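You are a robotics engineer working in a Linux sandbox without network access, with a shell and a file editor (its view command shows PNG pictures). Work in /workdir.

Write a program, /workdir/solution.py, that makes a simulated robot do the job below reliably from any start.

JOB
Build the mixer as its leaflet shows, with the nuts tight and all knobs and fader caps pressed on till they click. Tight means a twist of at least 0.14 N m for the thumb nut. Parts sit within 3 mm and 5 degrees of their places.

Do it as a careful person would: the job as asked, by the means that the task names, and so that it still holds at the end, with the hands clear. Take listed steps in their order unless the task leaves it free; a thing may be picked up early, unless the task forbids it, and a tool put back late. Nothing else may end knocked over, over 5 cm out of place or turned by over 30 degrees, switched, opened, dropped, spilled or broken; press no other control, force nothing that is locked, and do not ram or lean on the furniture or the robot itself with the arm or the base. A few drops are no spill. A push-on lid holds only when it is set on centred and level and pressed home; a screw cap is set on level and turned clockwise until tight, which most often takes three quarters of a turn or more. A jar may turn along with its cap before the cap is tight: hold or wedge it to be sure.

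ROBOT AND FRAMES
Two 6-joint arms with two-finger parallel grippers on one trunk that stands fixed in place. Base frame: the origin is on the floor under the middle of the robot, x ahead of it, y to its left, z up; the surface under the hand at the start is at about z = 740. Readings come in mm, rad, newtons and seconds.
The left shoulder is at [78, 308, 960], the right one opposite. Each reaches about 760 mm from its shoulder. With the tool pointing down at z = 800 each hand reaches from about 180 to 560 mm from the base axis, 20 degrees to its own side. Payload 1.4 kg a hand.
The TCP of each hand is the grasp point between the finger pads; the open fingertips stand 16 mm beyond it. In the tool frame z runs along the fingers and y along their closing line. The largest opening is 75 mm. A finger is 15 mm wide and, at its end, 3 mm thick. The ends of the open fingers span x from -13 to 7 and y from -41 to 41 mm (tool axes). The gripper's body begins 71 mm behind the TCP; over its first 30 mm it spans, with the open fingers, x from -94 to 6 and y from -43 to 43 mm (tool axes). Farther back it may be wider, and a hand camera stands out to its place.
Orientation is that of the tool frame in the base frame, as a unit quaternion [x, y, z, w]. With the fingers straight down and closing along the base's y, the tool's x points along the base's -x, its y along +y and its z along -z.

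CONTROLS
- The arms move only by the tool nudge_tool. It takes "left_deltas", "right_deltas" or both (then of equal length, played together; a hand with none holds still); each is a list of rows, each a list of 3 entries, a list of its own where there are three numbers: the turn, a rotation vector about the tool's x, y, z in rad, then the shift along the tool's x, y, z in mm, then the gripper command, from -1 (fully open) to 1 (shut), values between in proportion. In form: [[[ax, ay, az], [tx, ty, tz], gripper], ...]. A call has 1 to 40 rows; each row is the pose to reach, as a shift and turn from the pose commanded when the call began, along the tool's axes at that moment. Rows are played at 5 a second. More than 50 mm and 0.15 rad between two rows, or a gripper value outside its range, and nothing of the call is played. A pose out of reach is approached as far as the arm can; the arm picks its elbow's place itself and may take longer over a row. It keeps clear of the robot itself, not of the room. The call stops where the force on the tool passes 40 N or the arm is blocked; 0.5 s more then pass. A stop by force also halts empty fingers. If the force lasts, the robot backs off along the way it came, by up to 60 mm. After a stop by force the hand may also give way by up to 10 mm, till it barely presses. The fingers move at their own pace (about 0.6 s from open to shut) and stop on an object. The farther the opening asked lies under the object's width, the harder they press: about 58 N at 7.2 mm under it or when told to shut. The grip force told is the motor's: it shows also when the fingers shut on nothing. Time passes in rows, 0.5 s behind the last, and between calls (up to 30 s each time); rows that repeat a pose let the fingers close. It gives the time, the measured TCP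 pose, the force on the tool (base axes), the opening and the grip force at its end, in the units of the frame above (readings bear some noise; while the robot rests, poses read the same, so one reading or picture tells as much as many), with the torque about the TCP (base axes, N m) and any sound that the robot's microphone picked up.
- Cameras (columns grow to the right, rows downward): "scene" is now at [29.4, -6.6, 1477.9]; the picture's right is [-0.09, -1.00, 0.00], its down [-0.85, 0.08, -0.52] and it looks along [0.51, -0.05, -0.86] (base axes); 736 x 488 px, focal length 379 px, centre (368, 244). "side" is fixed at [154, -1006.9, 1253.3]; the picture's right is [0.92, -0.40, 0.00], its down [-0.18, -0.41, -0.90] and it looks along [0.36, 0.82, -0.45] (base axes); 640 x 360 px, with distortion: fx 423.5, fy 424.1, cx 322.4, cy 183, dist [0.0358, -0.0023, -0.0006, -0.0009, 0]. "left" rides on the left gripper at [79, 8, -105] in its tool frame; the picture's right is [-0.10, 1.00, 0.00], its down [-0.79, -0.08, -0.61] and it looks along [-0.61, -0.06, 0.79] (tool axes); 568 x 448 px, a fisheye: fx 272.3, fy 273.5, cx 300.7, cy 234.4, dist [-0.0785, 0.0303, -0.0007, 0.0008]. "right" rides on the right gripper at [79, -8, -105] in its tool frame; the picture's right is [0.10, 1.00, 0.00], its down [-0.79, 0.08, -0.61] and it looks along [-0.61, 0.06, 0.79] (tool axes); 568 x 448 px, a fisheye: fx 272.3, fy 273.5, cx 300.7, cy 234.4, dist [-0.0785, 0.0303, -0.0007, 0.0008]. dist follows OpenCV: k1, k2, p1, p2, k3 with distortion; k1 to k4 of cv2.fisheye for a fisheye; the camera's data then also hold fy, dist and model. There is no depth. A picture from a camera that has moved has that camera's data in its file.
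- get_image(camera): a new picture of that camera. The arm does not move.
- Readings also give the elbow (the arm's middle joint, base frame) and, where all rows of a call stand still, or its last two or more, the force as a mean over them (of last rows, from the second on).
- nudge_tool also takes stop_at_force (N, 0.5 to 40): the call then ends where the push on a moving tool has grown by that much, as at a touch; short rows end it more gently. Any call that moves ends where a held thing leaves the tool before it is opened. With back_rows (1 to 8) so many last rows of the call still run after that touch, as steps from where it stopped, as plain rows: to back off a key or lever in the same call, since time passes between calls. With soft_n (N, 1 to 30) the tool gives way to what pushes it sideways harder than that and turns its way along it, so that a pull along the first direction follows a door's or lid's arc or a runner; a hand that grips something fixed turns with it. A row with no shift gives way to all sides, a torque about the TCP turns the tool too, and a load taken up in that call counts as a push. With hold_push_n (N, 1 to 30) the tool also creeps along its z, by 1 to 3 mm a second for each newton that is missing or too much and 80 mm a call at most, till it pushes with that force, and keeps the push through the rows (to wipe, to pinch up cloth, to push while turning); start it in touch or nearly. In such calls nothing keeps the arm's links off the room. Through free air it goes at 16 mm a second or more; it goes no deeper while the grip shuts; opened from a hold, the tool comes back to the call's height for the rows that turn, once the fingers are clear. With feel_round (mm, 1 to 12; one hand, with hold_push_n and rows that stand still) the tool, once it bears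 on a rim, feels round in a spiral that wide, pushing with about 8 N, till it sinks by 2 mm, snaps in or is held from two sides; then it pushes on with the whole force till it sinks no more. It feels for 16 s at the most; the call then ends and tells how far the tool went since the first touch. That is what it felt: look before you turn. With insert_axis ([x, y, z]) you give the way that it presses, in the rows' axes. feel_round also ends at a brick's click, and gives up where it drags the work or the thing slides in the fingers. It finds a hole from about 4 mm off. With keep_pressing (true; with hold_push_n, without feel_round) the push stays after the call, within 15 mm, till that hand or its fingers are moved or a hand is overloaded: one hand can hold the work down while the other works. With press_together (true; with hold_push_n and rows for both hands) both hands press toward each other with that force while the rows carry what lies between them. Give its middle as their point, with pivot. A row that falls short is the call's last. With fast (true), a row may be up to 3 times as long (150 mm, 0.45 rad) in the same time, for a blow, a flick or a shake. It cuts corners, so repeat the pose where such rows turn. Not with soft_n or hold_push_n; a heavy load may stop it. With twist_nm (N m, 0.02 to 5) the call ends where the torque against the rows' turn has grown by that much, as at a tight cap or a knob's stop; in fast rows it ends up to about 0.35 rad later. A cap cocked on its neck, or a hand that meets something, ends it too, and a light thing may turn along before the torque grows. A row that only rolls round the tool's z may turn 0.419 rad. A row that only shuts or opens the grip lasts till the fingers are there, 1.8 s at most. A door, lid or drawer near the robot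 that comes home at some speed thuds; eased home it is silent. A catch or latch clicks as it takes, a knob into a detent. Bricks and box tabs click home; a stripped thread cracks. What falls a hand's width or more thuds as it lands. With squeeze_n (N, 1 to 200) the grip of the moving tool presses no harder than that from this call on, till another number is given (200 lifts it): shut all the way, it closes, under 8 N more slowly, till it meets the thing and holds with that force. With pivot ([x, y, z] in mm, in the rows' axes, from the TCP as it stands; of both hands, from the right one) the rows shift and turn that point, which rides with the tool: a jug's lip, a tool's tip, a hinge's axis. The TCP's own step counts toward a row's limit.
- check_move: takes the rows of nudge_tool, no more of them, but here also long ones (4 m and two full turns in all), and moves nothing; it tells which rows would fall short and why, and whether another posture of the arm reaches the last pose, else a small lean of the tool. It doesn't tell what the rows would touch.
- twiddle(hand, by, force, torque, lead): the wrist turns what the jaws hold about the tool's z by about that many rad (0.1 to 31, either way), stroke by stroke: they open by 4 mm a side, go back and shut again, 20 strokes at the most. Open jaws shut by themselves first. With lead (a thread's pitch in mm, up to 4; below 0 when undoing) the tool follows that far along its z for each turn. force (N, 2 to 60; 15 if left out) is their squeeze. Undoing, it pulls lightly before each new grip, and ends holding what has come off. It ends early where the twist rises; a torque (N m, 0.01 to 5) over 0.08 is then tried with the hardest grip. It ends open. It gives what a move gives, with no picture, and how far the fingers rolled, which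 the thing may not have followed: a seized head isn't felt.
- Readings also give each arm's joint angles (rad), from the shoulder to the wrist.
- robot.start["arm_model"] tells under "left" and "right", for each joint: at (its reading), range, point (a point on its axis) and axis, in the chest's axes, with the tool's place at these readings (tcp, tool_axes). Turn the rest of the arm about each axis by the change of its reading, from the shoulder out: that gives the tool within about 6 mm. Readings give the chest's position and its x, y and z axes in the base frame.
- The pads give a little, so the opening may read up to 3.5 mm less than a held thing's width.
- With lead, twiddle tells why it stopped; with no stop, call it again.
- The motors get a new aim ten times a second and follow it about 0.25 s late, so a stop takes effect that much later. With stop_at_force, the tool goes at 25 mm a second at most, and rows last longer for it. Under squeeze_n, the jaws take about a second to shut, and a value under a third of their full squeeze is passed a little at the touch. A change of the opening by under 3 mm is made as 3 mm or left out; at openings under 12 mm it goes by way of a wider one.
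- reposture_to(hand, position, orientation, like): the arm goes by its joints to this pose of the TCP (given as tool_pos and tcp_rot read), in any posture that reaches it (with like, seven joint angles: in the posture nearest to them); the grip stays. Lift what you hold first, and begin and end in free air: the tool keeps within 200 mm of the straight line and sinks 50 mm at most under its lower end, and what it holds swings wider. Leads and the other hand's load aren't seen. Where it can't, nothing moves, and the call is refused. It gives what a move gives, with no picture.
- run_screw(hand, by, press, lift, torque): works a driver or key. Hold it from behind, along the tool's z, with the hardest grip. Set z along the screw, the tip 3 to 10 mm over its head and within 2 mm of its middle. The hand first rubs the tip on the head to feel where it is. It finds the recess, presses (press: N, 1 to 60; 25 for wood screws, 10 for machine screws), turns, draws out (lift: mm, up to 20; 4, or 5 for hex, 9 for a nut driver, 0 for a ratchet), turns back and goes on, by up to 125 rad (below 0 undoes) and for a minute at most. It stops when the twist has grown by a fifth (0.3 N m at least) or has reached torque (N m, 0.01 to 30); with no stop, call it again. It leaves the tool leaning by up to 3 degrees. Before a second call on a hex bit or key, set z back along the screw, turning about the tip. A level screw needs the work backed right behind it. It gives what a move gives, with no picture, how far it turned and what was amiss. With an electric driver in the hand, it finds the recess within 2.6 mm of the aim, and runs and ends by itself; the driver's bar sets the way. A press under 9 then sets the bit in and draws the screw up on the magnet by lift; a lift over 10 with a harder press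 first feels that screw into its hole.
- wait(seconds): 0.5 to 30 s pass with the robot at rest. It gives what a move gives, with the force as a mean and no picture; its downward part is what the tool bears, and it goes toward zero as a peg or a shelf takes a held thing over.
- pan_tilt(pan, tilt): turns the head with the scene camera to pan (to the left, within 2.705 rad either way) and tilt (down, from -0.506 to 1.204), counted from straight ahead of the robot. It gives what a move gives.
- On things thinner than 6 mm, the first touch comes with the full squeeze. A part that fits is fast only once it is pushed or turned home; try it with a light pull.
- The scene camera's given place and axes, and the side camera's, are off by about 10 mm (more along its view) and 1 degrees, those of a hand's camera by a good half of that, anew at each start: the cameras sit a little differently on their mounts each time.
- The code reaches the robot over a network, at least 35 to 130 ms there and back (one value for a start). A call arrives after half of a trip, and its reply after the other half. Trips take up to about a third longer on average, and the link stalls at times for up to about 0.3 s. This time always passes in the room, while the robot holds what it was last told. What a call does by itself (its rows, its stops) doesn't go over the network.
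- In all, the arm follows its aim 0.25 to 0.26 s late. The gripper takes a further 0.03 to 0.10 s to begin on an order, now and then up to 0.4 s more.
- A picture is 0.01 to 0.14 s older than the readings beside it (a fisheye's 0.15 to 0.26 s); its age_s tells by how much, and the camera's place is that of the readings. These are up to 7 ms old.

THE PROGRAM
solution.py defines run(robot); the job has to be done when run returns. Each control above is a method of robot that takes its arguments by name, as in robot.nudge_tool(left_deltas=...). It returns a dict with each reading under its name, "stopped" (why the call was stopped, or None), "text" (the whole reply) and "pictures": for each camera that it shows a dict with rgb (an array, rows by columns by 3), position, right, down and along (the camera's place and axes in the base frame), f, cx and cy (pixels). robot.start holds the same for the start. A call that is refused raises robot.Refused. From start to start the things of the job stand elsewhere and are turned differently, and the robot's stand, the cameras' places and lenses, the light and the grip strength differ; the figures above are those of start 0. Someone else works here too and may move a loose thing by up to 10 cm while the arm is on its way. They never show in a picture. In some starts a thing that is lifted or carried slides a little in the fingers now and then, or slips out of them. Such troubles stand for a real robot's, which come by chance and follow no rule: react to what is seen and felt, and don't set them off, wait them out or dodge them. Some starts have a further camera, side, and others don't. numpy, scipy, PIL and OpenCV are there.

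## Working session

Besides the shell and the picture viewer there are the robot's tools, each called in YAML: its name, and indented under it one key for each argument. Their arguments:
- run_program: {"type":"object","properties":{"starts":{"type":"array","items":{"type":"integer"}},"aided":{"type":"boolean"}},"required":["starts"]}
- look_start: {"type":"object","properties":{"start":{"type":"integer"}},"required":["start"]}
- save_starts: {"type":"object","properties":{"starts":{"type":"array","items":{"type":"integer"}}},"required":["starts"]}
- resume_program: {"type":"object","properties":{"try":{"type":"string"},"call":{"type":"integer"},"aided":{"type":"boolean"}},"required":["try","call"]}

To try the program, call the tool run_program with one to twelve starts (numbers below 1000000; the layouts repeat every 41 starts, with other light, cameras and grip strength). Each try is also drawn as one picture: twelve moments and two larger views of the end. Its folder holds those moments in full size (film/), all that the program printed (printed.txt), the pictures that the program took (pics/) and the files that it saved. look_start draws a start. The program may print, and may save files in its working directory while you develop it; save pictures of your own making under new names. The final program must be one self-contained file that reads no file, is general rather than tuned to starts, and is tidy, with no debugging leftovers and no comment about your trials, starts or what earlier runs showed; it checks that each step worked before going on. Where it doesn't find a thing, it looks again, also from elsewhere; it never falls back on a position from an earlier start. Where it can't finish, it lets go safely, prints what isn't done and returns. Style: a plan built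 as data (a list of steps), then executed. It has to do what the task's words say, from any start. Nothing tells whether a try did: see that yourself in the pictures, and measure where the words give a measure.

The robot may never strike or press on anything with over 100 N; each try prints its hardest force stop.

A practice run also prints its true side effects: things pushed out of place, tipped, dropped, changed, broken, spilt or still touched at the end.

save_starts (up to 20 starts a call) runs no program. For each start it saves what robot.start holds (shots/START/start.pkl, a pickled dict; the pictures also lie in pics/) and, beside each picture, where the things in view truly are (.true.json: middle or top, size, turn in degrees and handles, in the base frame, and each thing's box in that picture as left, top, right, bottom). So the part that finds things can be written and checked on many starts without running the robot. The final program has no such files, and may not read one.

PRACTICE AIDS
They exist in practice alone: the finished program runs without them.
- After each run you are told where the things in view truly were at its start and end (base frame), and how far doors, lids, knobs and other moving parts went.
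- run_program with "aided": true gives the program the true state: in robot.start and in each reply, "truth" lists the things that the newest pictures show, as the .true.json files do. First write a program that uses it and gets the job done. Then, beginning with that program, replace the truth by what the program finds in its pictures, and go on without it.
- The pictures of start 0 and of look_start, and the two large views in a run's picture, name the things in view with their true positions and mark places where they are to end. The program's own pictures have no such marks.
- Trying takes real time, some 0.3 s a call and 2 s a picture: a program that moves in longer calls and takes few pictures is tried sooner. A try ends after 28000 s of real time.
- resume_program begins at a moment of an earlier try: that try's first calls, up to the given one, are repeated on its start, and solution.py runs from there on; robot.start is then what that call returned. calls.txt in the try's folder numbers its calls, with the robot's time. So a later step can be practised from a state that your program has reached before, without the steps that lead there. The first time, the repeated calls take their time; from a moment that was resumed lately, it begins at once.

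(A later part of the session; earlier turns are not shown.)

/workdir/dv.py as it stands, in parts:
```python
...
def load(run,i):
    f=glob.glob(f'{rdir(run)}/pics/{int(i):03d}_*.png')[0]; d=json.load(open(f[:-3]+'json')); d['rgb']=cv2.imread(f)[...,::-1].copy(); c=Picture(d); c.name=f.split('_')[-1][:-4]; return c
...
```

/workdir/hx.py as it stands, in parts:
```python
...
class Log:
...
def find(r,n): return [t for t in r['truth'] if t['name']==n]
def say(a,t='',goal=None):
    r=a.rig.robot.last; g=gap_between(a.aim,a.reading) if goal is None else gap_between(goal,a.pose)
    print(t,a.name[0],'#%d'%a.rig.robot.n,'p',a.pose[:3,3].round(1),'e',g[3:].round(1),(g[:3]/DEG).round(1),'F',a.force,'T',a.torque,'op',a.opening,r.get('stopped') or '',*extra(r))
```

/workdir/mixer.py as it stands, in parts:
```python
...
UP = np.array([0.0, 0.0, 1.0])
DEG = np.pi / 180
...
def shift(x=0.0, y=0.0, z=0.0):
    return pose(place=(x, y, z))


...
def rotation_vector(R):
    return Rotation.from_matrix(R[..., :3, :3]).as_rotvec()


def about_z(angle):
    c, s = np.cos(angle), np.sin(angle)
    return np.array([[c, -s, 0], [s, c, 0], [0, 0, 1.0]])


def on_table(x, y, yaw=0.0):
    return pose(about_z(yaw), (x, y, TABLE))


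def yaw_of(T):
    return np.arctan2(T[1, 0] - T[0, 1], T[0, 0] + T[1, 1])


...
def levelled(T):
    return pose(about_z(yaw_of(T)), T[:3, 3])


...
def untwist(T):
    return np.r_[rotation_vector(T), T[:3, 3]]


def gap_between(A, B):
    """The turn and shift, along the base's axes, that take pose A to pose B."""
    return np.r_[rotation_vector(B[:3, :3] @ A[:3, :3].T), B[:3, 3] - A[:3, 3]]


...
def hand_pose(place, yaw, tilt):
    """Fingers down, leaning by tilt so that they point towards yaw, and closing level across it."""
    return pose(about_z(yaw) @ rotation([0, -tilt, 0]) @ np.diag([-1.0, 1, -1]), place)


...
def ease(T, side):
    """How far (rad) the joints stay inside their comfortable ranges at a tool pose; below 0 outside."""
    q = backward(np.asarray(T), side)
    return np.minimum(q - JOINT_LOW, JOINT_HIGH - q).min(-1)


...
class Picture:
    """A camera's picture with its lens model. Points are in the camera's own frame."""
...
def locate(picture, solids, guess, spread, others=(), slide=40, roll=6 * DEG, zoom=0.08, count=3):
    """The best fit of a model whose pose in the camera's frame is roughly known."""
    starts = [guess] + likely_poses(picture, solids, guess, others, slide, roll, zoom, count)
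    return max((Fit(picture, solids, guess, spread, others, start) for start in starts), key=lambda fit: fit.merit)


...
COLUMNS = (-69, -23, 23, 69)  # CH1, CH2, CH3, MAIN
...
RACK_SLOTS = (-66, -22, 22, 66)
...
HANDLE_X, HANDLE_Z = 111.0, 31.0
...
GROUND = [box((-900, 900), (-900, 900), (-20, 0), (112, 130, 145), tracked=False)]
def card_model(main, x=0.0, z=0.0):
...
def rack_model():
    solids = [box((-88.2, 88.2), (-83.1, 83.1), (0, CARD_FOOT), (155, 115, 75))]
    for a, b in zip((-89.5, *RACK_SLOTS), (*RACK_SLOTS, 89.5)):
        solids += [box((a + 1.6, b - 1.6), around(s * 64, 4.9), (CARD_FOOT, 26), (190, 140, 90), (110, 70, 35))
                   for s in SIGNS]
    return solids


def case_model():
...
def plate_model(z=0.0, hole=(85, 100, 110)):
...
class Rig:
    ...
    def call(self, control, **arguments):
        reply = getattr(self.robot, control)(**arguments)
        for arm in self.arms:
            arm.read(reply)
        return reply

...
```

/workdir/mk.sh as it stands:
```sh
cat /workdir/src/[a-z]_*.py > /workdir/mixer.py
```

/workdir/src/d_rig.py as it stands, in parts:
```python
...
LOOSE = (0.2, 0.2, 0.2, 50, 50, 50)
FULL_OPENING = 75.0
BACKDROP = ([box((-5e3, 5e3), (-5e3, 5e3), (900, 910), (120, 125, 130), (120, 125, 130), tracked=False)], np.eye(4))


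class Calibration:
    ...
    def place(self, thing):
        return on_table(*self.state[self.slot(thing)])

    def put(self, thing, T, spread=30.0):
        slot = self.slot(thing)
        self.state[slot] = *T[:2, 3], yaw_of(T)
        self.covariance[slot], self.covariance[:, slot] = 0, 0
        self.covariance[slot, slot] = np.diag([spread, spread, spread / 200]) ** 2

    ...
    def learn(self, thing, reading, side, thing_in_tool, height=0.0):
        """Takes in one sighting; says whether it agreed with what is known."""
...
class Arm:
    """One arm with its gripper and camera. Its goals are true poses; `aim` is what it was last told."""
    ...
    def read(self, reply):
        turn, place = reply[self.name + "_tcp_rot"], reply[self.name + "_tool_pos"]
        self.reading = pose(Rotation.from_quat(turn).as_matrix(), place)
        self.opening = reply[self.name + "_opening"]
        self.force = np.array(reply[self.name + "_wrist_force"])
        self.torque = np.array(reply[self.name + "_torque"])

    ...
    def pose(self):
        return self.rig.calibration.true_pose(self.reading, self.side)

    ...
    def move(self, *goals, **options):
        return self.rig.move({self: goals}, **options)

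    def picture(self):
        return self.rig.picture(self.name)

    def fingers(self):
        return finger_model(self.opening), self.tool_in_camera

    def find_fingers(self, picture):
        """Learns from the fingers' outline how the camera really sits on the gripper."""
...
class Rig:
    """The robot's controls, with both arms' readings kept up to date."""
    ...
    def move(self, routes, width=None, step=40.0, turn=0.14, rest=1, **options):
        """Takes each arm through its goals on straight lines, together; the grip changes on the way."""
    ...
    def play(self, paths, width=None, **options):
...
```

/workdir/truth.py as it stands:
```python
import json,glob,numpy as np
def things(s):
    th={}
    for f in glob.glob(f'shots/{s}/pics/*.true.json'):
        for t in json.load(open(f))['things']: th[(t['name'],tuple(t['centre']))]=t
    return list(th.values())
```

```bash
cd /workdir; python - <<'E'
import re
s=open('src/d_rig.py').read()
s=s.replace('''    def picture(self):
        return self.rig.picture(self.name)
''','''    def settle(self, goal, within=0.8, turn=0.5 * DEG, tries=5):
        """Goes to a goal and takes out what friction and sag leave over."""
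        for _ in range(tries):
            self.move(goal)
            miss = gap_between(self.pose, goal)
            if norm(miss[3:]) < within and norm(miss[:3]) < turn:
                break
            self.trim = np.clip(self.trim + 0.8 * miss, -TRIM_LIMIT, TRIM_LIMIT)

    def grip(self, width, squeeze=200):
        return self.rig.play({self: [self.aim] * (7 if squeeze < 200 else 3)}, width, squeeze_n=squeeze)

    def picture(self):
        return self.rig.picture(self.name)
''').replace('FULL_OPENING = 75.0\n','FULL_OPENING = 75.0\nTRIM_LIMIT = np.array([0.1, 0.1, 0.1, 15, 15, 15])\n')
open('src/d_rig.py','w').write(s)
E
sh mk.sh; cat >> hx.py <<'E'
MODELS={'rack':rack_model()+[b for x in RACK_SLOTS for b in card_model(x==22,x,6)]+GROUND,'case':case_model()+GROUND,'plate':plate_model()+GROUND}
def init(rig,st):
    for n,k,off in(('main card','rack',-22),('mixer case','case',0),('faceplate','plate',0)):
        t=find(st,n)[0]; rig.calibration.put(k,on_table(*t['centre'][:2],t['yaw']*DEG)@shift(off))
    for a in rig.arms: a.find_fingers(Picture(st['pictures'][a.name]))
def see(a,k,slide=40,model=None,others=(),pic=None):
    pic=pic or a.picture(); cal=a.rig.calibration; g=inv(a.camera)@cal.place(k)
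    f=locate(pic,model or MODELS[k],g,LOOSE,[a.fingers(),*others],slide); X=inv(a.tool_in_camera)@f.pose
    ok=f.quality>.6 and cal.learn(k,a.reading,a.side,X); W=a.pose@X; d=gap_between(cal.place(k),W)
    print(' see',k,'#%d'%a.rig.robot.n,'q%.2f'%f.quality,len(f.outline),ok,'mis%.0f'%getattr(cal,'misfit',0),'jump',(f.pose@inv(g)@a.tool_in_camera-a.tool_in_camera)[:3,3].round(1),'res',d[3:].round(1),(d[:3]/DEG).round(1))
    return W
def dump(rig,name,**k):
    st=dict(cal=rig.calibration,arms=[{a:b for a,b in vars(x).items() if a!='rig'} for x in rig.arms],k=k); pickle.dump(st,open(f'st_{name}.pkl','wb')); print('DUMP',name,rig.robot.n)
def restore(robot,path):
    st=pickle.load(open(path,'rb')); rig=Rig.__new__(Rig); rig.robot=robot; rig.calibration=st['cal']; rig.arms=[]
    for d in st['arms']: a=Arm.__new__(Arm); vars(a).update(d); a.rig=rig; rig.arms.append(a)
    rig.left,rig.right=rig.arms; return rig,st['k']
E
python - <<'E'
import sys; sys.path.insert(0,'/workdir')
from truth import things
for s in range(25):
    t={x['name']:x for x in things(s)}; print(s,[(t[n]['centre'][:2],t[n]['yaw']) for n in('mixer case','faceplate')],end=' | ' if s%2==0 else '\n')
E
```

```text
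0 [([610.0, -85.0], 85.0), ([660.0, -494.0], -61.0)] | 1 [([572.0, 108.0], -79.0), ([541.0, -284.0], -98.0)]
2 [([616.0, 30.0], -90.0), ([634.0, -312.0], -179.0)] | 3 [([628.0, 120.0], -96.0), ([628.0, -239.0], 95.0)]
4 [([675.0, -14.0], -95.0), ([760.0, -406.0], 40.0)] | 5 [([626.0, 53.0], -86.0), ([576.0, -275.0], 89.0)]
6 [([561.0, 29.0], -90.0), ([548.0, -319.0], -11.0)] | 7 [([596.0, 14.0], -89.0), ([744.0, -406.0], -95.0)]
8 [([592.0, 95.0], -96.0), ([625.0, -300.0], -171.0)] | 9 [([557.0, 115.0], -84.0), ([680.0, -276.0], 22.0)]
10 [([622.0, 4.0], 76.0), ([673.0, -339.0], -117.0)] | 11 [([612.0, -64.0], -99.0), ([608.0, -406.0], -79.0)]
12 [([557.0, -74.0], -88.0), ([552.0, -402.0], -111.0)] | 13 [([631.0, -100.0], -95.0), ([679.0, -403.0], -13.0)]
14 [([591.0, -18.0], -89.0), ([661.0, -390.0], -13.0)] | 15 [([565.0, 75.0], -88.0), ([727.0, -301.0], 5.0)]
16 [([589.0, 22.0], -86.0), ([621.0, -332.0], -85.0)] | 17 [([559.0, 60.0], -91.0), ([632.0, -354.0], -172.0)]
18 [([580.0, 18.0], -88.0), ([726.0, -351.0], 144.0)] | 19 [([616.0, 38.0], -106.0), ([653.0, -293.0], -88.0)]
20 [([554.0, 41.0], -94.0), ([592.0, -303.0], -123.0)] | 21 [([605.0, 54.0], -111.0), ([643.0, -265.0], -97.0)]
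22 [([565.0, 57.0], -88.0), ([674.0, -287.0], 177.0)] | 23 [([588.0, 44.0], -88.0), ([600.0, -323.0], 170.0)]
24 [([541.0, -95.0], 91.0), ([578.0, -443.0], 109.0)] | 
```

```bash
cd /workdir; cat > solution.py <<'E'
import sys; sys.path.insert(0,'/workdir')
from hx import *
def tip(place,yaw,tilt): return hand_pose(place,yaw*DEG,tilt*DEG)@shift(-1,0,-16)
def held(a,model,guess,t=''):
    pic=a.picture(); f=locate(pic,model,a.tool_in_camera@guess,(.1,.1,.1,10,10,10),[a.fingers()],20); X=inv(a.tool_in_camera)@f.pose; d=untwist(inv(guess)@X)
    print(' held',t,'#%d'%a.rig.robot.n,'q%.2f'%f.quality,len(f.outline),d[3:].round(1),(d[:3]/DEG).round(1),'sd',np.sqrt(np.diag(inv(f.information)))*[57,57,57,1,1,1],'world lean',(rotation_vector(inv(levelled(a.pose@X))@a.pose@X)/DEG).round(1)); return X,pic
def run(robot):
    robot=Log(robot); rig=Rig(robot); L,R=rig.arms; init(rig,robot.start); cal=rig.calibration
    H=tip((111,0,HANDLE_Z-12),90,20)
    W=cal.place('plate'); R.move(shift(z=110)@W@H,width=30); see(R,'plate',60); W=cal.place('plate')
    R.move(shift(z=35)@W@H); W=see(R,'plate'); R.settle(shift(z=25)@W@H); W=see(R,'plate'); R.settle(W@H); say(R,'at',W@H); R.grip(0); say(R,'grip')
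    W=see(R,'plate'); X=inv(R.pose)@W; G=R.pose
    for z in(10,25,50): R.move(shift(z=z)@G,step=10,rest=3); say(R,'lift'); held(R,plate_model(),X)
    rig.call('wait',seconds=5); held(R,plate_model(),X,'waited')
    R.move(G,step=10); say(R,'down'); R.grip(30); R.move(shift(z=120)@G); R.move(hand_pose((300,-450,950),0,0))
    for k,slot in((0,0),(2,3)):
        main=k==2; card=card_model(main); H=tip((0,0 if main else -17,24),90,25)
        M_=rack_model()+[b for i,x in enumerate(RACK_SLOTS) if i>=(k>0) for b in card_model(x==22,x,6)]+GROUND; S=shift(RACK_SLOTS[k],0,6)
        L.move(shift(z=120)@cal.place('rack')@S@H,width=26); see(L,'rack',60,M_); L.settle(shift(z=45)@cal.place('rack')@S@H); W=see(L,'rack',20,M_)
        L.settle(W@S@H); say(L,'at',W@S@H); W=see(L,'rack',20,M_); print('  off',untwist(inv(W@S@H)@L.pose)[3:]); L.grip(0); say(L,'grip'); G=L.pose
        L.move(shift(z=30)@G,step=8); say(L,'lift'); L.move(shift(z=75)@G); X,_=held(L,card,inv(H))
        S=shift(COLUMNS[slot],0,6); C=case_model()+(card_model(False,-69,6) if k else [])+GROUND
        L.move(shift(z=75)@cal.place('case')@S@inv(X)); see(L,'case',50,C,[(card,L.tool_in_camera@X)])
        for z in(50,42):
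            L.settle(shift(z=z)@(W if z==42 else cal.place('case'))@S@inv(X)); X,pic=held(L,card,X); W=see(L,'case',15,C,[(card,L.tool_in_camera@X)],pic); d=untwist(inv(W@S)@L.pose@X); print('  card vs slot',d[3:],d[:3]/DEG)
        W=levelled(W@S)
        for z in(36,28,20,12,8,4,0,-4,-8,-12):
            r=L.move(shift(z=z)@W@inv(X),step=4,rest=2); say(L,'z%d'%z,W@inv(X))
        X,pic=held(L,card,X); W=see(L,'case',15,C,[(card,L.tool_in_camera@X)],pic); d=untwist(inv(W@S)@L.pose@X); print('  card vs slot',d[3:],d[:3]/DEG)
        r=rig.play({L:[L.aim]*15},hold_push_n=30,insert_axis=(L.pose[:3,:3].T@-UP).tolist()); say(L,'push',W@S@inv(X)); L.aim=L.reading
        X,pic=held(L,card,X); W=see(L,'case',15,C,[(card,L.tool_in_camera@X)],pic); d=untwist(inv(W@S)@L.pose@X); print('  card vs slot',d[3:],d[:3]/DEG)
        G=L.pose; L.move(shift(z=10)@G,step=4); say(L,'relax'); L.grip(26); L.move(shift(z=90)@G); L.trim*=0; say(L,'away'); L.picture()
E
```

```text
(no output)
```

run_program:
  starts: [12]
  aided: true

```text
start 12: the program ran to its end; ended at 141 s after 115 calls; force stops 22, the hardest at 54 N; side effects: none; picture: runs/010_start12/film.png
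truly, at the start (base frame, mm): mixer case middle [557.0, -74.0, 770.0], turned -88.0 degrees; channel card middle [522.0, 289.0, 776.0], turned -85.0 degrees; channel card middle [534.0, 157.0, 776.0], turned -85.0 degrees; channel card middle [526.0, 245.0, 776.0], turned -85.0 degrees; main card middle [530.0, 201.0, 776.0], turned -85.0 degrees; faceplate middle [552.0, -402.0, 758.0], turned -111.0 degrees; thumb nut middle [377.0, 110.0, 746.0], turned -3.0 degrees; thumb nut middle [385.0, 226.0, 746.0], turned 6.0 degrees; thumb nut middle [425.0, -152.0, 746.0], turned 141.0 degrees; thumb nut middle [385.0, -428.0, 746.0], turned -53.0 degrees; red knob middle [328.0, -131.0, 749.0], turned -41.0 degrees; red knob middle [335.0, 232.0, 749.0], turned -178.0 degrees; red knob middle [344.0, -357.0, 749.0], turned 55.0 degrees; blue knob middle [379.0, 338.0, 749.0], turned 106.0 degrees; blue knob middle [347.0, 56.0, 749.0], turned 17.0 degrees; blue knob middle [391.0, 38.0, 749.0], turned 29.0 degrees
truly, at the end (base frame, mm): mixer case middle [557.0, -73.0, 770.0], turned -88.0 degrees; channel card middle [573.0, -58.0, 773.0], turned -8.0 degrees; channel card middle [534.0, 156.0, 776.0], turned -85.0 degrees; channel card middle [526.0, 244.0, 776.0], turned -85.0 degrees; main card middle [558.0, -32.0, 787.0], turned -84.0 degrees; faceplate middle [550.0, -402.0, 758.0], turned -111.0 degrees; thumb nut middle [377.0, 110.0, 746.0], turned -3.0 degrees; thumb nut middle [385.0, 226.0, 746.0], turned 6.0 degrees; thumb nut middle [425.0, -152.0, 746.0], turned 141.0 degrees; thumb nut middle [385.0, -428.0, 746.0], turned -53.0 degrees; red knob middle [328.0, -131.0, 749.0], turned -41.0 degrees; red knob middle [335.0, 232.0, 749.0],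 turned -178.0 degrees; red knob middle [344.0, -357.0, 749.0], turned 55.0 degrees; blue knob middle [379.0, 338.0, 749.0], turned 106.0 degrees; blue knob middle [347.0, 56.0, 749.0], turned 17.0 degrees; blue knob middle [391.0, 38.0, 749.0], turned 29.0 degrees
limit at 40 N (the readings are from after the stop); the commanded pose is now the measured one left hand out of reach, approached as far as the arm can: row 3 (row 3: the arm is stretched; short by 5.0 mm and 0.017 rad) stops so far: 19, the hardest at 54 N stopped in row 4 (left hand): the force on the tool passed its limit at 40 N (the readings are from after the stop); the commanded pose is now the measured one
 held  #109 q0.22 188 [-0.8  2.1  7.6] [ 1.5  2.5 -1.2] sd [1.27 0.38 0.17 0.35 1.21 0.91] world lean [16.9 32.2 -0. ]
 see case #109 q0.13 143 False mis75 jump [-0.3  2.  -0.8] res [-4.8 -2.8  2.6] [-0.6 -2.1 -5. ]
  card vs slot [-134.68   -1.81   -2.77] [14.34 33.13  1.39]
push l #110 p [538.5 -25.8 762.1] e [  6.9 124.5  -3.7] [ 34.4 -18.9   2.1] F [-2.4  3.7 -2.2] T [0.03 0.02 0.04] op 1.1 stopped in row 4 (left hand): the force on the tool passed its limit at 40 N (the readings are from after the stop); the commanded pose is now the measured one stops so far: 20, the hardest at 54 N stopped in row 4 (left hand): the force on the tool passed its limit at 40 N (the readings are from after the stop); the commanded pose is now the measured one
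 held  #111 q0.24 199 [0.1 2.9 3.4] [ 4.4 -0.8  0.7] sd [1.46 0.28 0.17 0.29 0.67 1.24] world lean [23.4 34.  -0. ]
 see case #111 q0.23 135 False mis75 jump [ 7.3 -1.   6. ] res [1.3 6.  3.3] [-0.2  1.9 -4. ]
  card vs slot [-122.4    -0.29    5.97] [25.33 34.1   0.11]
relax l #112 p [541.  -29.4 763.1] e [0. 0. 0.] [0. 0. 0.] F [-6.8  7.6 -2.8] T [ 0.05 -0.01 -0.02] op 1.1 stopped in row 6 (left hand): the force on the tool passed its limit at 40 N (the readings are from after the stop); the commanded pose is now the measured one stops so far: 21, the hardest at 54 N stopped in row 6 (left hand): the force on the tool passed its limit at 40 N (the readings are from after the stop); the commanded pose is now the measured one
away l #114 p [540.5 -30.3 776.3] e [0. 0. 0.] [0. 0. 0.] F [ 4.5 -5.3 -2.1] T [0.08 0.04 0.03] op 26.0 stopped in row 3 (left hand): the force on the tool passed its limit at 40 N (the readings are from after the stop); the commanded pose is now the measured one left hand out of reach, approached as far as the arm can: row 2 (row 2: the arm is stretched; short by 24.0 mm and 0.017 rad) stops so far: 22, the hardest at 54 N stopped in row 3 (left hand): the force on the tool passed its limit at 40 N (the readings are from after the stop); the commanded pose is now the measured one
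```

```bash
cd /workdir; sed -i "s/^def extra(r): .*/def extra(r): return [l[:230] for l in r['text'].split('\\\\n') if l and not l.startswith(('left_','right_','time','chest','head','left joints','right joints','stops so far','stopped in row'))]/; s/r.get('stopped') or ''/(r.get('stopped') or '')[8:90]/" hx.py; head -58 runs/010_start12/printed.txt | cut -c1-210
```

```text
 see plate #2 q1.00 330 True mis2 jump [ 7.4 -7.1  5.1] res [-0.1 -0.2 -0.1] [-0.1  0.  -0. ]
 see plate #4 q1.00 443 True mis4 jump [ 1.4 -0.6  0.5] res [-0.1  0.8  0.1] [0.2 0.2 0.1]
 see plate #10 q1.00 446 True mis0 jump [0.2 0.4 0. ] res [0.1 0.1 0.2] [0.  0.1 0. ]
at r #12 p [ 532.1 -502.9  774.7] e [ 0.1 -0.1  0.1] [ 0.3  0.  -0.1] F [-2.6  0.9  0.3] T [-0.01 -0.01  0.  ] op 30.2 
grip r #13 p [ 531.9 -503.4  774.4] e [ 0.3  1.2 -0.4] [ 0.2  0.2 -0.1] F [ 0.9 -0.5 -0.8] T [-0.01  0.1  -0.09] op 7.6 
 see plate #14 q0.99 406 True mis1 jump [-0.5  0.1  0.5] res [ 0.4 -0.5  0.1] [ 0.1  0.  -0.1]
lift r #15 p [ 531.3 -503.5  780.8] e [-0.2  1.7 -3.9] [0.  0.2 0.2] F [ 0.1 -0.6 -3.2] T [-0.12 -0.02 -0.01] op 7.6 
 held  #16 q1.00 408 [ 0.7 -0.3 -2.6] [ 0.2 -1.4  0.1] sd [0.06 0.05 0.05 0.06 0.08 0.06] world lean [ 0.1 -1.3 -0. ]
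lift r #17 p [ 530.6 -503.2  795.2] e [-0.9  2.  -4.5] [0.1 0.5 0.2] F [ 0.1  0.  -3.7] T [-0.16  0.04  0.  ] op 7.6 
 held  #18 q1.00 418 [ 2.8 -0.4 -9.2] [ 0.5 -4.8  0.3] sd [0.06 0.05 0.05 0.06 0.07 0.06] world lean [-0.  -4.8 -0. ]
lift r #19 p [ 529.4 -503.5  819.9] e [-2.1  1.7 -4.7] [0.2 0.6 0.3] F [ 0.2 -0.1 -4.1] T [-0.08  0.04  0.  ] op 7.6 
 held  #20 q1.00 466 [  7.3  -0.5 -20.5] [  0.8 -10.8   0.4] sd [0.06 0.05 0.04 0.05 0.07 0.06] world lean [  0.1 -10.8  -0. ]
 held waited #22 q1.00 466 [  7.4  -0.5 -20.7] [  0.8 -10.9   0.4] sd [0.06 0.05 0.04 0.05 0.07 0.06] world lean [  0.1 -10.9   0. ]
down r #23 p [ 530.5 -503.6  775.2] e [-1.   1.6  0.6] [0.2 0.5 0.3] F [-0.5 -0.5  1.7] T [0.09 0.18 0.05] op 7.6 
 see rack #28 q0.84 1067 True mis2 jump [-0.5  5.4 -2.2] res [ 0.   0.2 -0.1] [ 0.1 -0.  -0. ]
 see rack #31 q0.82 1245 True mis1 jump [-0.4  0.7  0.2] res [ 0.1 -0.2  0.1] [ 0.  -0.  -0.1]
at l #33 p [480.  286.  785.6] e [-0.3 -0.4  0.6] [-0.1  0.1  0. ] F [0.3 1.1 2.3] T [-0.03  0.06 -0.04] op 26.3 
 see rack #34 q0.79 1229 True mis1 jump [-0.9 -0.4  0. ] res [-0.1 -0.5 -0.2] [ 0.1  0.  -0.1]
  off [-0.53  0.22 -0.96]
grip l #35 p [479.  286.5 784.6] e [ 0.6  0.5 -0.1] [-0.4 -0.1 -0.1] F [ 3.4 -0.6  0.5] T [0.02 0.15 0.01] op 9.2 
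lift l #36 p [476.5 286.  811.4] e [-1.2 -0.1 -2.8] [-0.   0.4 -0.2] F [ 1.7 -0.2 -1.7] T [ 0.    0.   -0.01] op 9.2 
 held  #38 q0.65 203 [ 0.1 -1.7  0.5] [-1.1 -0.4 -0. ] sd [0.3  0.2  0.11 0.18 0.74 0.31] world lean [-0.9 -0.6 -0. ]
 see case #40 q0.78 1163 True mis34 jump [ -8.7  20.2 -15.3] res [ 0.1 -0.8  1.1] [-0.5 -0.1  0. ]
 held  #44 q0.65 202 [-0.2 -0.4  0.1] [-0.1  0.4  0.1] sd [0.2  0.21 0.09 0.18 0.47 0.22] world lean [-0.1  0.3 -0. ]
 see case #44 q0.39 1232 False mis34 jump [  5.9 -15.3  11.9] res [ -0.2   9.  -21.3] [ 1.5  2.7 -0.2]
  card vs slot [ 7.39 -3.97 70.05] [ 2.63 -1.18  0.3 ]
 held  #49 q0.69 202 [ 0.2  1.2 -0.3] [ 0.5 -0.2 -0. ] sd [0.28 0.21 0.09 0.18 0.73 0.28] world lean [-2.5  1.3 -0. ]
 see case #49 q0.38 1110 False mis34 jump [  8.6 -14.9  14.2] res [  3.   11.1 -21.9] [1.3 2.8 0.1]
  card vs slot [ 1.26 -3.58 42.15] [ 0.31 -0.03 -0.2 ]
z36 l #50 p [531.7  -2.1 801.7] e [ 2.4 -1.7 37.7] [-0.2 -0.5  0.1] F [ 2.2 -2.4  3. ] T [ 0.05 -0.22 -0.01] op 9.2 
z28 l #51 p [534.2  -3.2 797.2] e [ 4.9 -2.8 33.2] [-0.3 -1.6  0.1] F [ 2.5 -3.6  5.8] T [ 0.1  -0.4   0.02] op 9.2 
z20 l #52 p [533.8  -3.3 793.1] e [ 4.5 -2.8 29.2] [-0.2 -1.5  0. ] F [-3.2  0.8  8.6] T [ 0.08 -0.39  0.08] op 9.2 
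z12 l #53 p [532.1  -2.9 783.1] e [ 2.8 -2.5 19.1] [ 0.  -0.9 -0. ] F [-7.   2.6  6.4] T [ 0.14 -0.42  0.07] op 9.2 
z8 l #54 p [531.7  -2.6 779.9] e [ 2.4 -2.2 15.9] [ 0.  -0.8 -0. ] F [ 0.7 -3.8 10.5] T [ 0.16 -0.04  0.02] op 9.2 
z4 l #55 p [531.5  -2.5 779.3] e [ 2.3 -2.1 15.3] [-0.1 -0.7 -0. ] F [-0.7 -3.1 15.1] T [0.21 0.21 0.04] op 9.2 
z0 l #56 p [531.7  -2.4 777.9] e [ 2.5 -1.9 13.9] [ 0.  -0.8 -0. ] F [-5.5  1.  17.6] T [0.23 0.12 0.07] op 9.2 
z-4 l #57 p [531.5  -2.2 777.1] e [ 2.2 -1.8 13.1] [ 0.  -0.8 -0. ] F [-4.7 -1.1 22. ] T [0.27 0.31 0.08] op 9.2 
z-8 l #58 p [531.2  -2.3 775.9] e [ 1.9 -1.9 11.9] [ 0.1 -0.8 -0.1] F [-9.5  2.6 25.3] T [0.26 0.26 0.11] op 9.2 
z-12 l #59 p [530.9  -1.9 773.7] e [ 1.6 -1.5  9.7] [ 0.2 -0.5 -0.1] F [-10.    2.3  27.9] T [0.28 0.33 0.07] op 9.2 
 held  #60 q0.48 200 [0.6 9.3 2.1] [ 5.1 -0.6 -0.1] sd [0.48 0.27 0.1  0.23 1.13 0.51] world lean [ 5.6 -0.4 -0. ]
 see case #60 q0.15 983 False mis34 jump [  2.8 -12.3   5.2] res [  0.1   2.6 -10.1] [-3.4  5.7  2.6]
  card vs slot [-5.1  16.69  8.03] [11.22  2.98 -2.93]
push l #61 p [530.7  -1.9 772.8] e [ 9.4  5.3 -0.4] [  3.2 -11.3  -2.4] F [-8.4  1.8 28.8] T [0.31 0.37 0.1 ] op 9.2 
 held  #62 q0.52 209 [-0.3 -3.   1.9] [1.2 0.4 0.1] sd [0.36 0.29 0.09 0.23 0.65 0.34] world lean [ 6.8  0.1 -0. ]
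 see case #62 q0.14 980 False mis34 jump [-8.1  0.6 -3.7] res [ -7.4 -11.1   8.6] [-4.9 -0.  -2.5]
  card vs slot [-21.94  14.29  -8.29] [6.72 5.14 2.34]
relax l #63 p [531.8  -2.6 776.6] e [ 1.5 -0.4 -4.7] [-0.3 -0.4  0.1] F [-11.2   3.   22.2] T [ 0.21 -0.04  0.09] op 9.2 
away l #65 p [531.3   1.  839.1] e [  1.7   2.8 -22.6] [-0.3  0.6  0.1] F [-6.8  4.6 -0.8] T [ 0.01 -0.01 -0.03] op 26.3 
 see rack #68 q0.80 950 True mis17 jump [-0.2 -1.8  3.6] res [-0.7 -0.4 -2. ] [0.1 0.6 0. ]
 see rack #74 q0.79 1214 True mis16 jump [-0.2 -2.6  2.7] res [-0.   0.1 -2.9] [ 0.1  0.4 -0. ]
at l #79 p [507.  200.4 773.7] e [ 0.1  0.1 -8.3] [-0.2  0.1  0. ] F [0.9 0.5 2. ] T [0.01 0.01 0.04] op 26.3 
 see rack #80 q0.80 1173 True mis25 jump [ 1.  -4.3  2.2] res [-0.1  1.1 -3.4] [0.  0.5 0.1]
  off [ 2.52 -1.17  5.93]
grip l #81 p [505.  201.9 775.3] e [  1.5   1.5 -23. ] [-0.3  0.6 -0.4] F [ 0.1 -1.2  0.1] T [ 0.02 -0.03  0.03] op 1.1 
lift l #82 p [503.9 202.3 795.2] e [  0.2   1.8 -25.2] [-0.4  0.9 -0.4] F [ 0.3 -1.5 -2.4] T [ 0.01 -0.01  0.02] op 1.1 
 held  #84 q0.67 170 [ 0.6 -1.4  5.4] [-1.3 -0.4 -0.2] sd [0.3  0.17 0.11 0.17 0.44 0.23] world lean [-1.8 -0.4  0. ]
 see case #86 q0.65 1335 False mis75 jump [-5.9  9.2  3.7] res [ 9.2 -8.6  7.7] [-1.1 -1.   0.1]
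 held  #92 q0.45 187 [ 0.9 -0.1 10.5] [-0.3 -0.5 -0.5] sd [0.31 0.17 0.12 0.2  0.37 0.3 ] world lean [ 1.9  6.3 -0. ]
```

```bash
cd /workdir; cat >> hx.py <<'E'
def tip(place,yaw,tilt): return hand_pose(place,yaw*DEG,tilt*DEG)@shift(-1,0,-16)
def held(a,model,guess,t='',pic=None,slide=20):
    pic=pic or a.picture(); f=locate(pic,model,a.tool_in_camera@guess,(.1,.1,.1,10,10,10),[a.fingers()],slide); X=inv(a.tool_in_camera)@f.pose; d=untwist(inv(guess)@X)
    print(' held',t,'#%d'%a.rig.robot.n,'q%.2f'%f.quality,len(f.outline),d[3:].round(1),(d[:3]/DEG).round(1),'world lean',(rotation_vector(inv(levelled(a.pose@X))@a.pose@X)/DEG).round(1)); return X,pic
E
cat > solution.py <<'E'
import sys; sys.path.insert(0,'/workdir')
from hx import *
def run(robot):
    robot=Log(robot); rig=Rig(robot); L,R=rig.arms; init(rig,robot.start); cal=rig.calibration
    H=tip((111,-32,7),90,20)
    W=cal.place('plate'); R.move(shift(z=110)@W@H,width=30); see(R,'plate',60); W=cal.place('plate')
    R.settle(shift(z=40)@W@H); W=see(R,'plate'); R.settle(W@H); say(R,'at',W@H); R.grip(0); say(R,'grip')
    W=see(R,'plate'); X=inv(R.pose)@W; G=R.pose
    for z in(10,25,50,90): R.move(shift(z=z)@G,step=10,rest=3); say(R,'lift'); held(R,plate_model(),X)
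    rig.call('wait',seconds=10); X2,_=held(R,plate_model(),X,'waited')
    R.settle(shift(z=90)@W@inv(X2)); say(R,'level'); held(R,plate_model(),X,'levelled')
    R.move(shift(z=90)@W@pose(about_z(.4))@inv(X2),shift(z=90)@W@inv(X2)); held(R,plate_model(),X,'swung')
    R.move(shift(z=15)@W@inv(X2)); R.move(W@inv(X2),step=4); say(R,'down'); R.grip(30); R.trim*=0; R.move(shift(z=120)@G)
    W=cal.place('case'); Hs={L:tip((-111,-76,51),90-35,25),R:tip((111,-76,51),90+15,15)}
    rig.move({a:[shift(z=100)@W@H] for a,H in Hs.items()},width=24)
    for a,H in Hs.items():
        print('ease',ease(shift(z=100)@W@H,a.side))
        W=see(a,'case',50); a.settle(shift(z=20)@W@H); W=see(a,'case',15); a.settle(W@H); say(a,'at',W@H); a.grip(0); say(a,'grip'); a.picture()
    W=cal.place('case'); Hs={a:inv(W)@a.pose for a in rig.arms}; goal=on_table(490,0,-90*DEG)
    rig.move({a:[goal@H] for a,H in Hs.items()},step=10,turn=.05,rest=3); say(L,'drag'); say(R,'drag')
    rig.play({a:[a.aim]*4 for a in rig.arms},24); cal.put('case',goal,10); rig.move({a:[shift(z=60)@a.pose] for a in rig.arms})
    see(L,'case'); see(R,'case'); print(cal.place('case')[:2,3],yaw_of(cal.place('case'))/DEG)
    R.move(hand_pose((300,-450,950),0,0)); L.move(shift(z=50)@L.pose); dump(rig,'dragged')
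E
```

```text
(no output)
```

run_program:
  starts: [12]
  aided: true

```text
start 12: the program ran to its end; ended at 73 s after 58 calls; force stops 0; side effects: none; picture: runs/011_start12/film.png
truly, at the start (base frame, mm): mixer case middle [557.0, -74.0, 770.0], turned -88.0 degrees; channel card middle [522.0, 289.0, 776.0], turned -85.0 degrees; channel card middle [534.0, 157.0, 776.0], turned -85.0 degrees; channel card middle [526.0, 245.0, 776.0], turned -85.0 degrees; main card middle [530.0, 201.0, 776.0], turned -85.0 degrees; faceplate middle [552.0, -402.0, 758.0], turned -111.0 degrees; thumb nut middle [377.0, 110.0, 746.0], turned -3.0 degrees; thumb nut middle [385.0, 226.0, 746.0], turned 6.0 degrees; thumb nut middle [425.0, -152.0, 746.0], turned 141.0 degrees; thumb nut middle [385.0, -428.0, 746.0], turned -53.0 degrees; red knob middle [328.0, -131.0, 749.0], turned -41.0 degrees; red knob middle [335.0, 232.0, 749.0], turned -178.0 degrees; red knob middle [344.0, -357.0, 749.0], turned 55.0 degrees; blue knob middle [379.0, 338.0, 749.0], turned 106.0 degrees; blue knob middle [347.0, 56.0, 749.0], turned 17.0 degrees; blue knob middle [391.0, 38.0, 749.0], turned 29.0 degrees
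truly, at the end (base frame, mm): mixer case middle [499.0, -31.0, 770.0], turned -94.0 degrees; channel card middle [522.0, 289.0, 776.0], turned -85.0 degrees; channel card middle [534.0, 157.0, 776.0], turned -85.0 degrees; channel card middle [526.0, 245.0, 776.0], turned -85.0 degrees; main card middle [530.0, 201.0, 776.0], turned -85.0 degrees; faceplate middle [552.0, -401.0, 758.0], turned -111.0 degrees; thumb nut middle [377.0, 110.0, 746.0], turned -3.0 degrees; thumb nut middle [385.0, 226.0, 746.0], turned 6.0 degrees; thumb nut middle [393.0, -139.0, 746.0], turned 161.0 degrees; thumb nut middle [385.0, -428.0, 746.0], turned -53.0 degrees; red knob middle [328.0, -131.0, 749.0], turned -41.0 degrees; red knob middle [335.0, 232.0, 749.0], turned -178.0 degrees; red knob middle [344.0, -357.0, 749.0], turned 55.0 degrees; blue knob middle [379.0, 338.0, 749.0], turned 106.0 degrees; blue knob middle [347.0, 56.0, 749.0], turned 17.0 degrees; blue knob middle [391.0, 38.0, 749.0], turned 29.0 degrees
an [-0.5 -0.6  0. ]
lift r #13 p [ 498.3 -491.9  783.5] e [-4.8  0.7 -3.7] [-0.1  1.1  0.3] F [ 1.8 -0.9 -3.9] T [-0.13  0.12  0.01] op 10.1 
 held  #14 q0.97 346 [ 0.8  0.3 -7. ] [-0.  -3.5 -0.2] world lean [-0.9 -4.1  0. ]
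lift r #15 p [ 496.9 -492.7  806.8] e [-6.2 -0.2 -5.1] [-0.3  1.8  0.3] F [ 0.2  0.  -5.1] T [-0.24  0.22 -0.01] op 10.1 
 held  #16 q0.97 347 [ 0.9  0.4 -7.3] [-0.1 -3.7 -0.3] world lean [-1.5 -4.8 -0. ]
lift r #17 p [ 497.8 -493.2  846.7] e [-5.3 -0.7 -5.2] [-0.5  1.8  0.5] F [ 0.1 -0.1 -5. ] T [-0.28  0.29 -0.03] op 10.1 
 held  #18 q0.95 346 [ 0.9  0.7 -7.4] [-0.1 -3.7 -0.4] world lean [-1.5 -4.9  0. ]
 held waited #20 q0.95 345 [ 1.1  1.1 -7.7] [-0.1 -3.8 -0.6] world lean [-1.4 -5.1  0. ]
level r #23 p [ 502.1 -493.3  852.8] e [-6.4 -2.4 -4.9] [-1.2  2.   0.3] F [ 2.2 -1.5 -3.8] T [-0.31  0.27  0.03] op 10.1 
 held levelled #24 q0.97 345 [ 1.1  1.2 -7.8] [-0.  -3.8 -0.6] world lean [0.  0.3 0. ]
 held swung #26 q0.96 345 [ 1.1  1.2 -7.8] [-0.  -3.8 -0.6] world lean [-0.   0.3 -0. ]
down r #28 p [ 501.7 -492.6  765.8] e [-6.7 -1.7 -2. ] [-1.2  1.9  0.5] F [-2.1  1.  -2.2] T [-0.28  0.31  0.  ] op 10.1 
ease 0.5457911560410065
 see case #32 q0.89 886 True mis2 jump [-10.   10.7   0.4] res [ 0.1  0.1 -0. ] [ 0.  -0.1 -0. ]
 see case #35 q0.83 785 True mis4 jump [-3.  -0.  -0.7] res [-1.  -1.   0.2] [ 0.  -0.1 -0.1]
at l #38 p [454.   37.2 806.4] e [0.1 0.3 0.4] [0.2 0.2 0. ] F [1.  0.3 4.2] T [-0.04  0.09 -0.01] op 24.4 
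grip l #39 p [454.1  36.9 806.9] e [-0.3  0.8  2.8] [-0.3  0.3  0. ] F [ 2.  -0.9  5.1] T [-0.01  0.06 -0.02] op 5.0 
ease 0.5211887878901986
 see case #41 q0.87 905 True mis16 jump [-12.   21.7  22.6] res [0.1 0.2 1.4] [ 0.1  0.1 -0. ]
 see case #47 q0.85 803 True mis4 jump [-0.8  2.2 -0.3] res [0.4 0.2 1.5] [0.2 0.  0.1]
at r #49 p [ 495.5 -170.9  807.6] e [-0.  -0.2 -0.3] [ 0.1 -0.1  0.2] F [3.1 0.1 0.7] T [-0.05  0.   -0.03] op 24.1 
grip r #50 p [ 495.4 -170.7  807.5] e [-0.6  1.6  0.5] [ 0.  -0.1  0. ] F [0.8 1.  1. ] T [-0.01  0.02 -0.06] op 5.3 
drag l #52 p [419.  105.2 807.1] e [ 9.4 -7.5  3.6] [-1.9 -2.2 -0.1] F [ 5.4 -3.2  0. ] T [-0.06 -0.06  0.01] op 5.0 
drag r #52 p [ 420.9 -121.2  806.9] e [ 8.6 -7.8 -0.1] [-1.9 -2.  -0.3] F [ 4.6 -3.3  0.5] T [ 0.28 -0.04 -0.03] op 5.3 
 see case #55 q0.86 899 True mis3 jump [-0.5  9.5 15.3] res [0.1 0.1 0.1] [0.1 0.  0. ]
 see case #56 q0.86 936 True mis2 jump [-1.4 -0.4 -1.1] res [-0.2 -0.6  0.2] [ 0.   0.1 -0.1]
[500.26  -7.74] -89.54366993884963
DUMP dragged 58
```

```bash
cd /workdir; cat > solution.py <<'E'
import sys; sys.path.insert(0,'/workdir')
from hx import *
def run(robot):
    robot=Log(robot); rig,_=restore(robot,'/workdir/runs/011_start12/st_dragged.pkl'); L,R=rig.arms; cal=rig.calibration; robot.n=58
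    done=[]
    for k,slot in((0,0),(2,3)):
        main=k==2; card=card_model(main); H=tip((0,0 if main else -17,24),90,36 if main else 25)
        M_=rack_model()+[b for i,x in enumerate(RACK_SLOTS) if i>=(k>0) for b in card_model(x==22,x,6)]+GROUND; S=shift(RACK_SLOTS[k],0,6)
        L.move(shift(z=100)@cal.place('rack')@S@H,width=26); see(L,'rack',60,M_); L.settle(shift(z=45)@cal.place('rack')@S@H); W=see(L,'rack',20,M_)
        L.settle(W@S@H); say(L,'at',W@S@H); L.grip(0); say(L,'grip'); G=L.pose
        L.move(shift(z=30)@G,step=8); L.move(shift(z=75)@G); X,_=held(L,card,inv(H))
        S=shift(COLUMNS[slot],0,6); C=case_model()+(card_model(False,-69,6) if k else [])+GROUND
        print('ease',ease(shift(z=75)@cal.place('case')@S@inv(X),1))
        L.move(shift(z=75)@cal.place('case')@S@inv(X)); W=see(L,'case',50,C,[(card,L.tool_in_camera@X)])
        def look():
            nonlocal X,W
            X,pic=held(L,card,X,slide=5); W=see(L,'case',15,C,[(card,L.tool_in_camera@X)],pic); d=untwist(inv(W@S)@L.pose@X); print('  card vs slot',d[3:],d[:3]/DEG); W=levelled(W)
        for z in(44,20,9):
            L.move(shift(z=z)@W@S@inv(X),step=6); L.settle(shift(z=z)@W@S@inv(X),tries=3); say(L,'z%d'%z,W@S@inv(X)); look()
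        for z in(6,3,0,-3,-6,-9,-12,-15,-18):
            r=L.move(shift(z=z)@W@S@inv(X),step=4,rest=2); say(L,'z%d'%z,W@S@inv(X))
            if L.force[2]>30: break
        look()
        G=L.pose; L.move(W@S@inv(X),step=4); say(L,'relax'); look(); L.grip(26); L.move(shift(z=70)@G); L.trim*=0; say(L,'away'); L.picture()
    dump(rig,'cards')
E
```

```text
(no output)
```

resume_program:
  try: "011_start12"
  call: 58
  aided: true

```text
start 12: the program ran to its end; ended at 170 s after 87 calls; force stops 0; side effects: none; picture: runs/012_start12/film.png
truly, at the start (base frame, mm): mixer case middle [557.0, -74.0, 770.0], turned -88.0 degrees; channel card middle [522.0, 289.0, 776.0], turned -85.0 degrees; channel card middle [534.0, 157.0, 776.0], turned -85.0 degrees; channel card middle [526.0, 245.0, 776.0], turned -85.0 degrees; main card middle [530.0, 201.0, 776.0], turned -85.0 degrees; faceplate middle [552.0, -402.0, 758.0], turned -111.0 degrees; thumb nut middle [377.0, 110.0, 746.0], turned -3.0 degrees; thumb nut middle [385.0, 226.0, 746.0], turned 6.0 degrees; thumb nut middle [425.0, -152.0, 746.0], turned 141.0 degrees; thumb nut middle [385.0, -428.0, 746.0], turned -53.0 degrees; red knob middle [328.0, -131.0, 749.0], turned -41.0 degrees; red knob middle [335.0, 232.0, 749.0], turned -178.0 degrees; red knob middle [344.0, -357.0, 749.0], turned 55.0 degrees; blue knob middle [379.0, 338.0, 749.0], turned 106.0 degrees; blue knob middle [347.0, 56.0, 749.0], turned 17.0 degrees; blue knob middle [391.0, 38.0, 749.0], turned 29.0 degrees
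truly, at the end (base frame, mm): mixer case middle [499.0, -31.0, 770.0], turned -94.0 degrees; channel card middle [504.0, 38.0, 778.0], turned -94.0 degrees; channel card middle [534.0, 158.0, 776.0], turned -85.0 degrees; channel card middle [526.0, 246.0, 776.0], turned -85.0 degrees; main card middle [495.0, -101.0, 778.0], turned -94.0 degrees; faceplate middle [552.0, -401.0, 758.0], turned -111.0 degrees; thumb nut middle [377.0, 110.0, 746.0], turned -3.0 degrees; thumb nut middle [385.0, 226.0, 746.0], turned 6.0 degrees; thumb nut middle [393.0, -139.0, 746.0], turned 160.0 degrees; thumb nut middle [385.0, -428.0, 746.0], turned -53.0 degrees; red knob middle [328.0, -131.0, 749.0], turned -41.0 degrees; red knob middle [335.0, 232.0, 749.0], turned -178.0 degrees; red knob middle [344.0, -357.0, 749.0], turned 55.0 degrees; blue knob middle [379.0, 338.0, 749.0], turned 106.0 degrees; blue knob middle [347.0, 56.0, 749.0], turned 17.0 degrees; blue knob middle [391.0, 38.0, 749.0], turned 29.0 degrees
0.1  0.1 -0. ]
  card vs slot [ 0.83  0.23 45.66] [-0.02 -0.04  0.34]
z20 l #124 p [489.9 -78.3 804.7] e [ 0.3 -0.1 19.4] [-0.2 -0.2  0.4] F [ 1.7 -2.2 -0.2] T [0.03 0.03 0.08] op 1.1 
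 held  #125 q0.49 189 [-1.3 -2.9  0.6] [-0.9  2.8 -0.5] world lean [-0.8  2.5 -0. ]
 see case #125 q0.79 1136 True mis7 jump [-2.3 -0.1 -2. ] res [-1.6 -1.9  0.3] [ 0.   0.1 -0.2]
  card vs slot [-2.2  -1.   20.03] [-0.63  2.55  0.13]
z9 l #129 p [490.6 -76.9 793. ] e [-0.2  1.5  8.4] [0.2 0.3 0.1] F [-3.4  3.2 -0.7] T [ 0.03 -0.09  0.23] op 1.1 
 held  #130 q0.47 187 [ 0.1  0.3 -0.4] [-0.1  0.2  0.1] world lean [-0.4  0.3 -0. ]
 see case #130 q0.75 1128 True mis6 jump [-2.   0.1 -1.4] res [-1.  -1.7  0.4] [-0.   0.1 -0.2]
  card vs slot [-1.64 -0.33  7.75] [-0.35  0.37  0.25]
z6 l #131 p [490.5 -77.3 792.2] e [-0.4  0.8  7.1] [0.1 0.2 0.3] F [ 2.4 -3.2  1. ] T [0.21 0.16 0.22] op 1.1 
z3 l #132 p [490.5 -77.6 790.9] e [-0.4  0.6  5.8] [0.1 0.2 0.3] F [ 0.1 -1.4  3.5] T [0.2  0.27 0.19] op 1.1 
z0 l #133 p [490.5 -77.4 789.9] e [-0.4  0.8  4.8] [0.1 0.2 0.3] F [0.  0.5 5.3] T [0.28 0.36 0.2 ] op 1.1 
z-3 l #134 p [490.3 -77.3 788.3] e [-0.6  0.9  3.2] [0.2 0.2 0.2] F [-2.1  1.2  7.8] T [0.36 0.45 0.23] op 1.1 
z-6 l #135 p [490.2 -77.3 785.7] e [-0.7  0.9  0.6] [0.3 0.2 0.1] F [-1.2  0.9  9. ] T [0.42 0.51 0.17] op 1.4 
z-9 l #136 p [490.7 -77.3 782.7] e [-0.2  0.9 -2.4] [ 0.2  0.2 -0. ] F [-2.1  1.   8.5] T [0.44 0.5  0.26] op 1.4 
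z-12 l #137 p [490.8 -77.1 781.4] e [-0.1  1.1 -3.7] [ 0.3  0.2 -0. ] F [-1.6  1.3 10.5] T [0.51 0.72 0.25] op 1.4 
z-15 l #138 p [491.1 -76.9 780.3] e [ 0.2  1.2 -4.8] [0.4 0.1 0. ] F [-3.9  1.6 13.6] T [0.51 0.66 0.31] op 1.4 
z-18 l #139 p [491.7 -76.  779.7] e [ 0.8  2.1 -5.4] [ 0.6 -0.3  0.2] F [-3.3 -0.3 16.7] T [0.44 0.67 0.29] op 1.1 
 held  #140 q0.44 183 [ 0.4  0.8 -0.1] [-0.9 -0.2  0.2] world lean [-0.6  0.5 -0. ]
 see case #140 q0.76 1035 True mis14 jump [-0.5 -3.5 -0. ] res [-0.8 -0.4 -3. ] [-0.   0.4 -0.1]
  card vs slot [-0.99  1.85 -1.55] [-0.19  0.49  0.33]
relax l #141 p [491.1 -77.4 784.1] e [1.1 3.1 1.2] [ 0.3 -0.3  1. ] F [ 5.8 -7.6  1.3] T [0.99 0.79 0.62] op 1.4 
 held  #142 q0.45 186 [-0.  -0.7 -0.1] [-0.8  0.5 -0.4] world lean [-0.3  0.2 -0. ]
 see case #142 q0.75 1016 True mis8 jump [-1.9  0.7 -1.6] res [-0.9 -1.7  0.8] [-0.1 -0.  -0.3]
  card vs slot [-0.67  1.45 -1.54] [-0.37  0.37  0.02]
away l #144 p [493.8 -79.  853.3] e [1.4 0.8 2.1] [-0.2 -0.2  0.1] F [-5.2  6.6 -0.9] T [-0.08 -0.02  0.02] op 26.3 
DUMP cards 145
```

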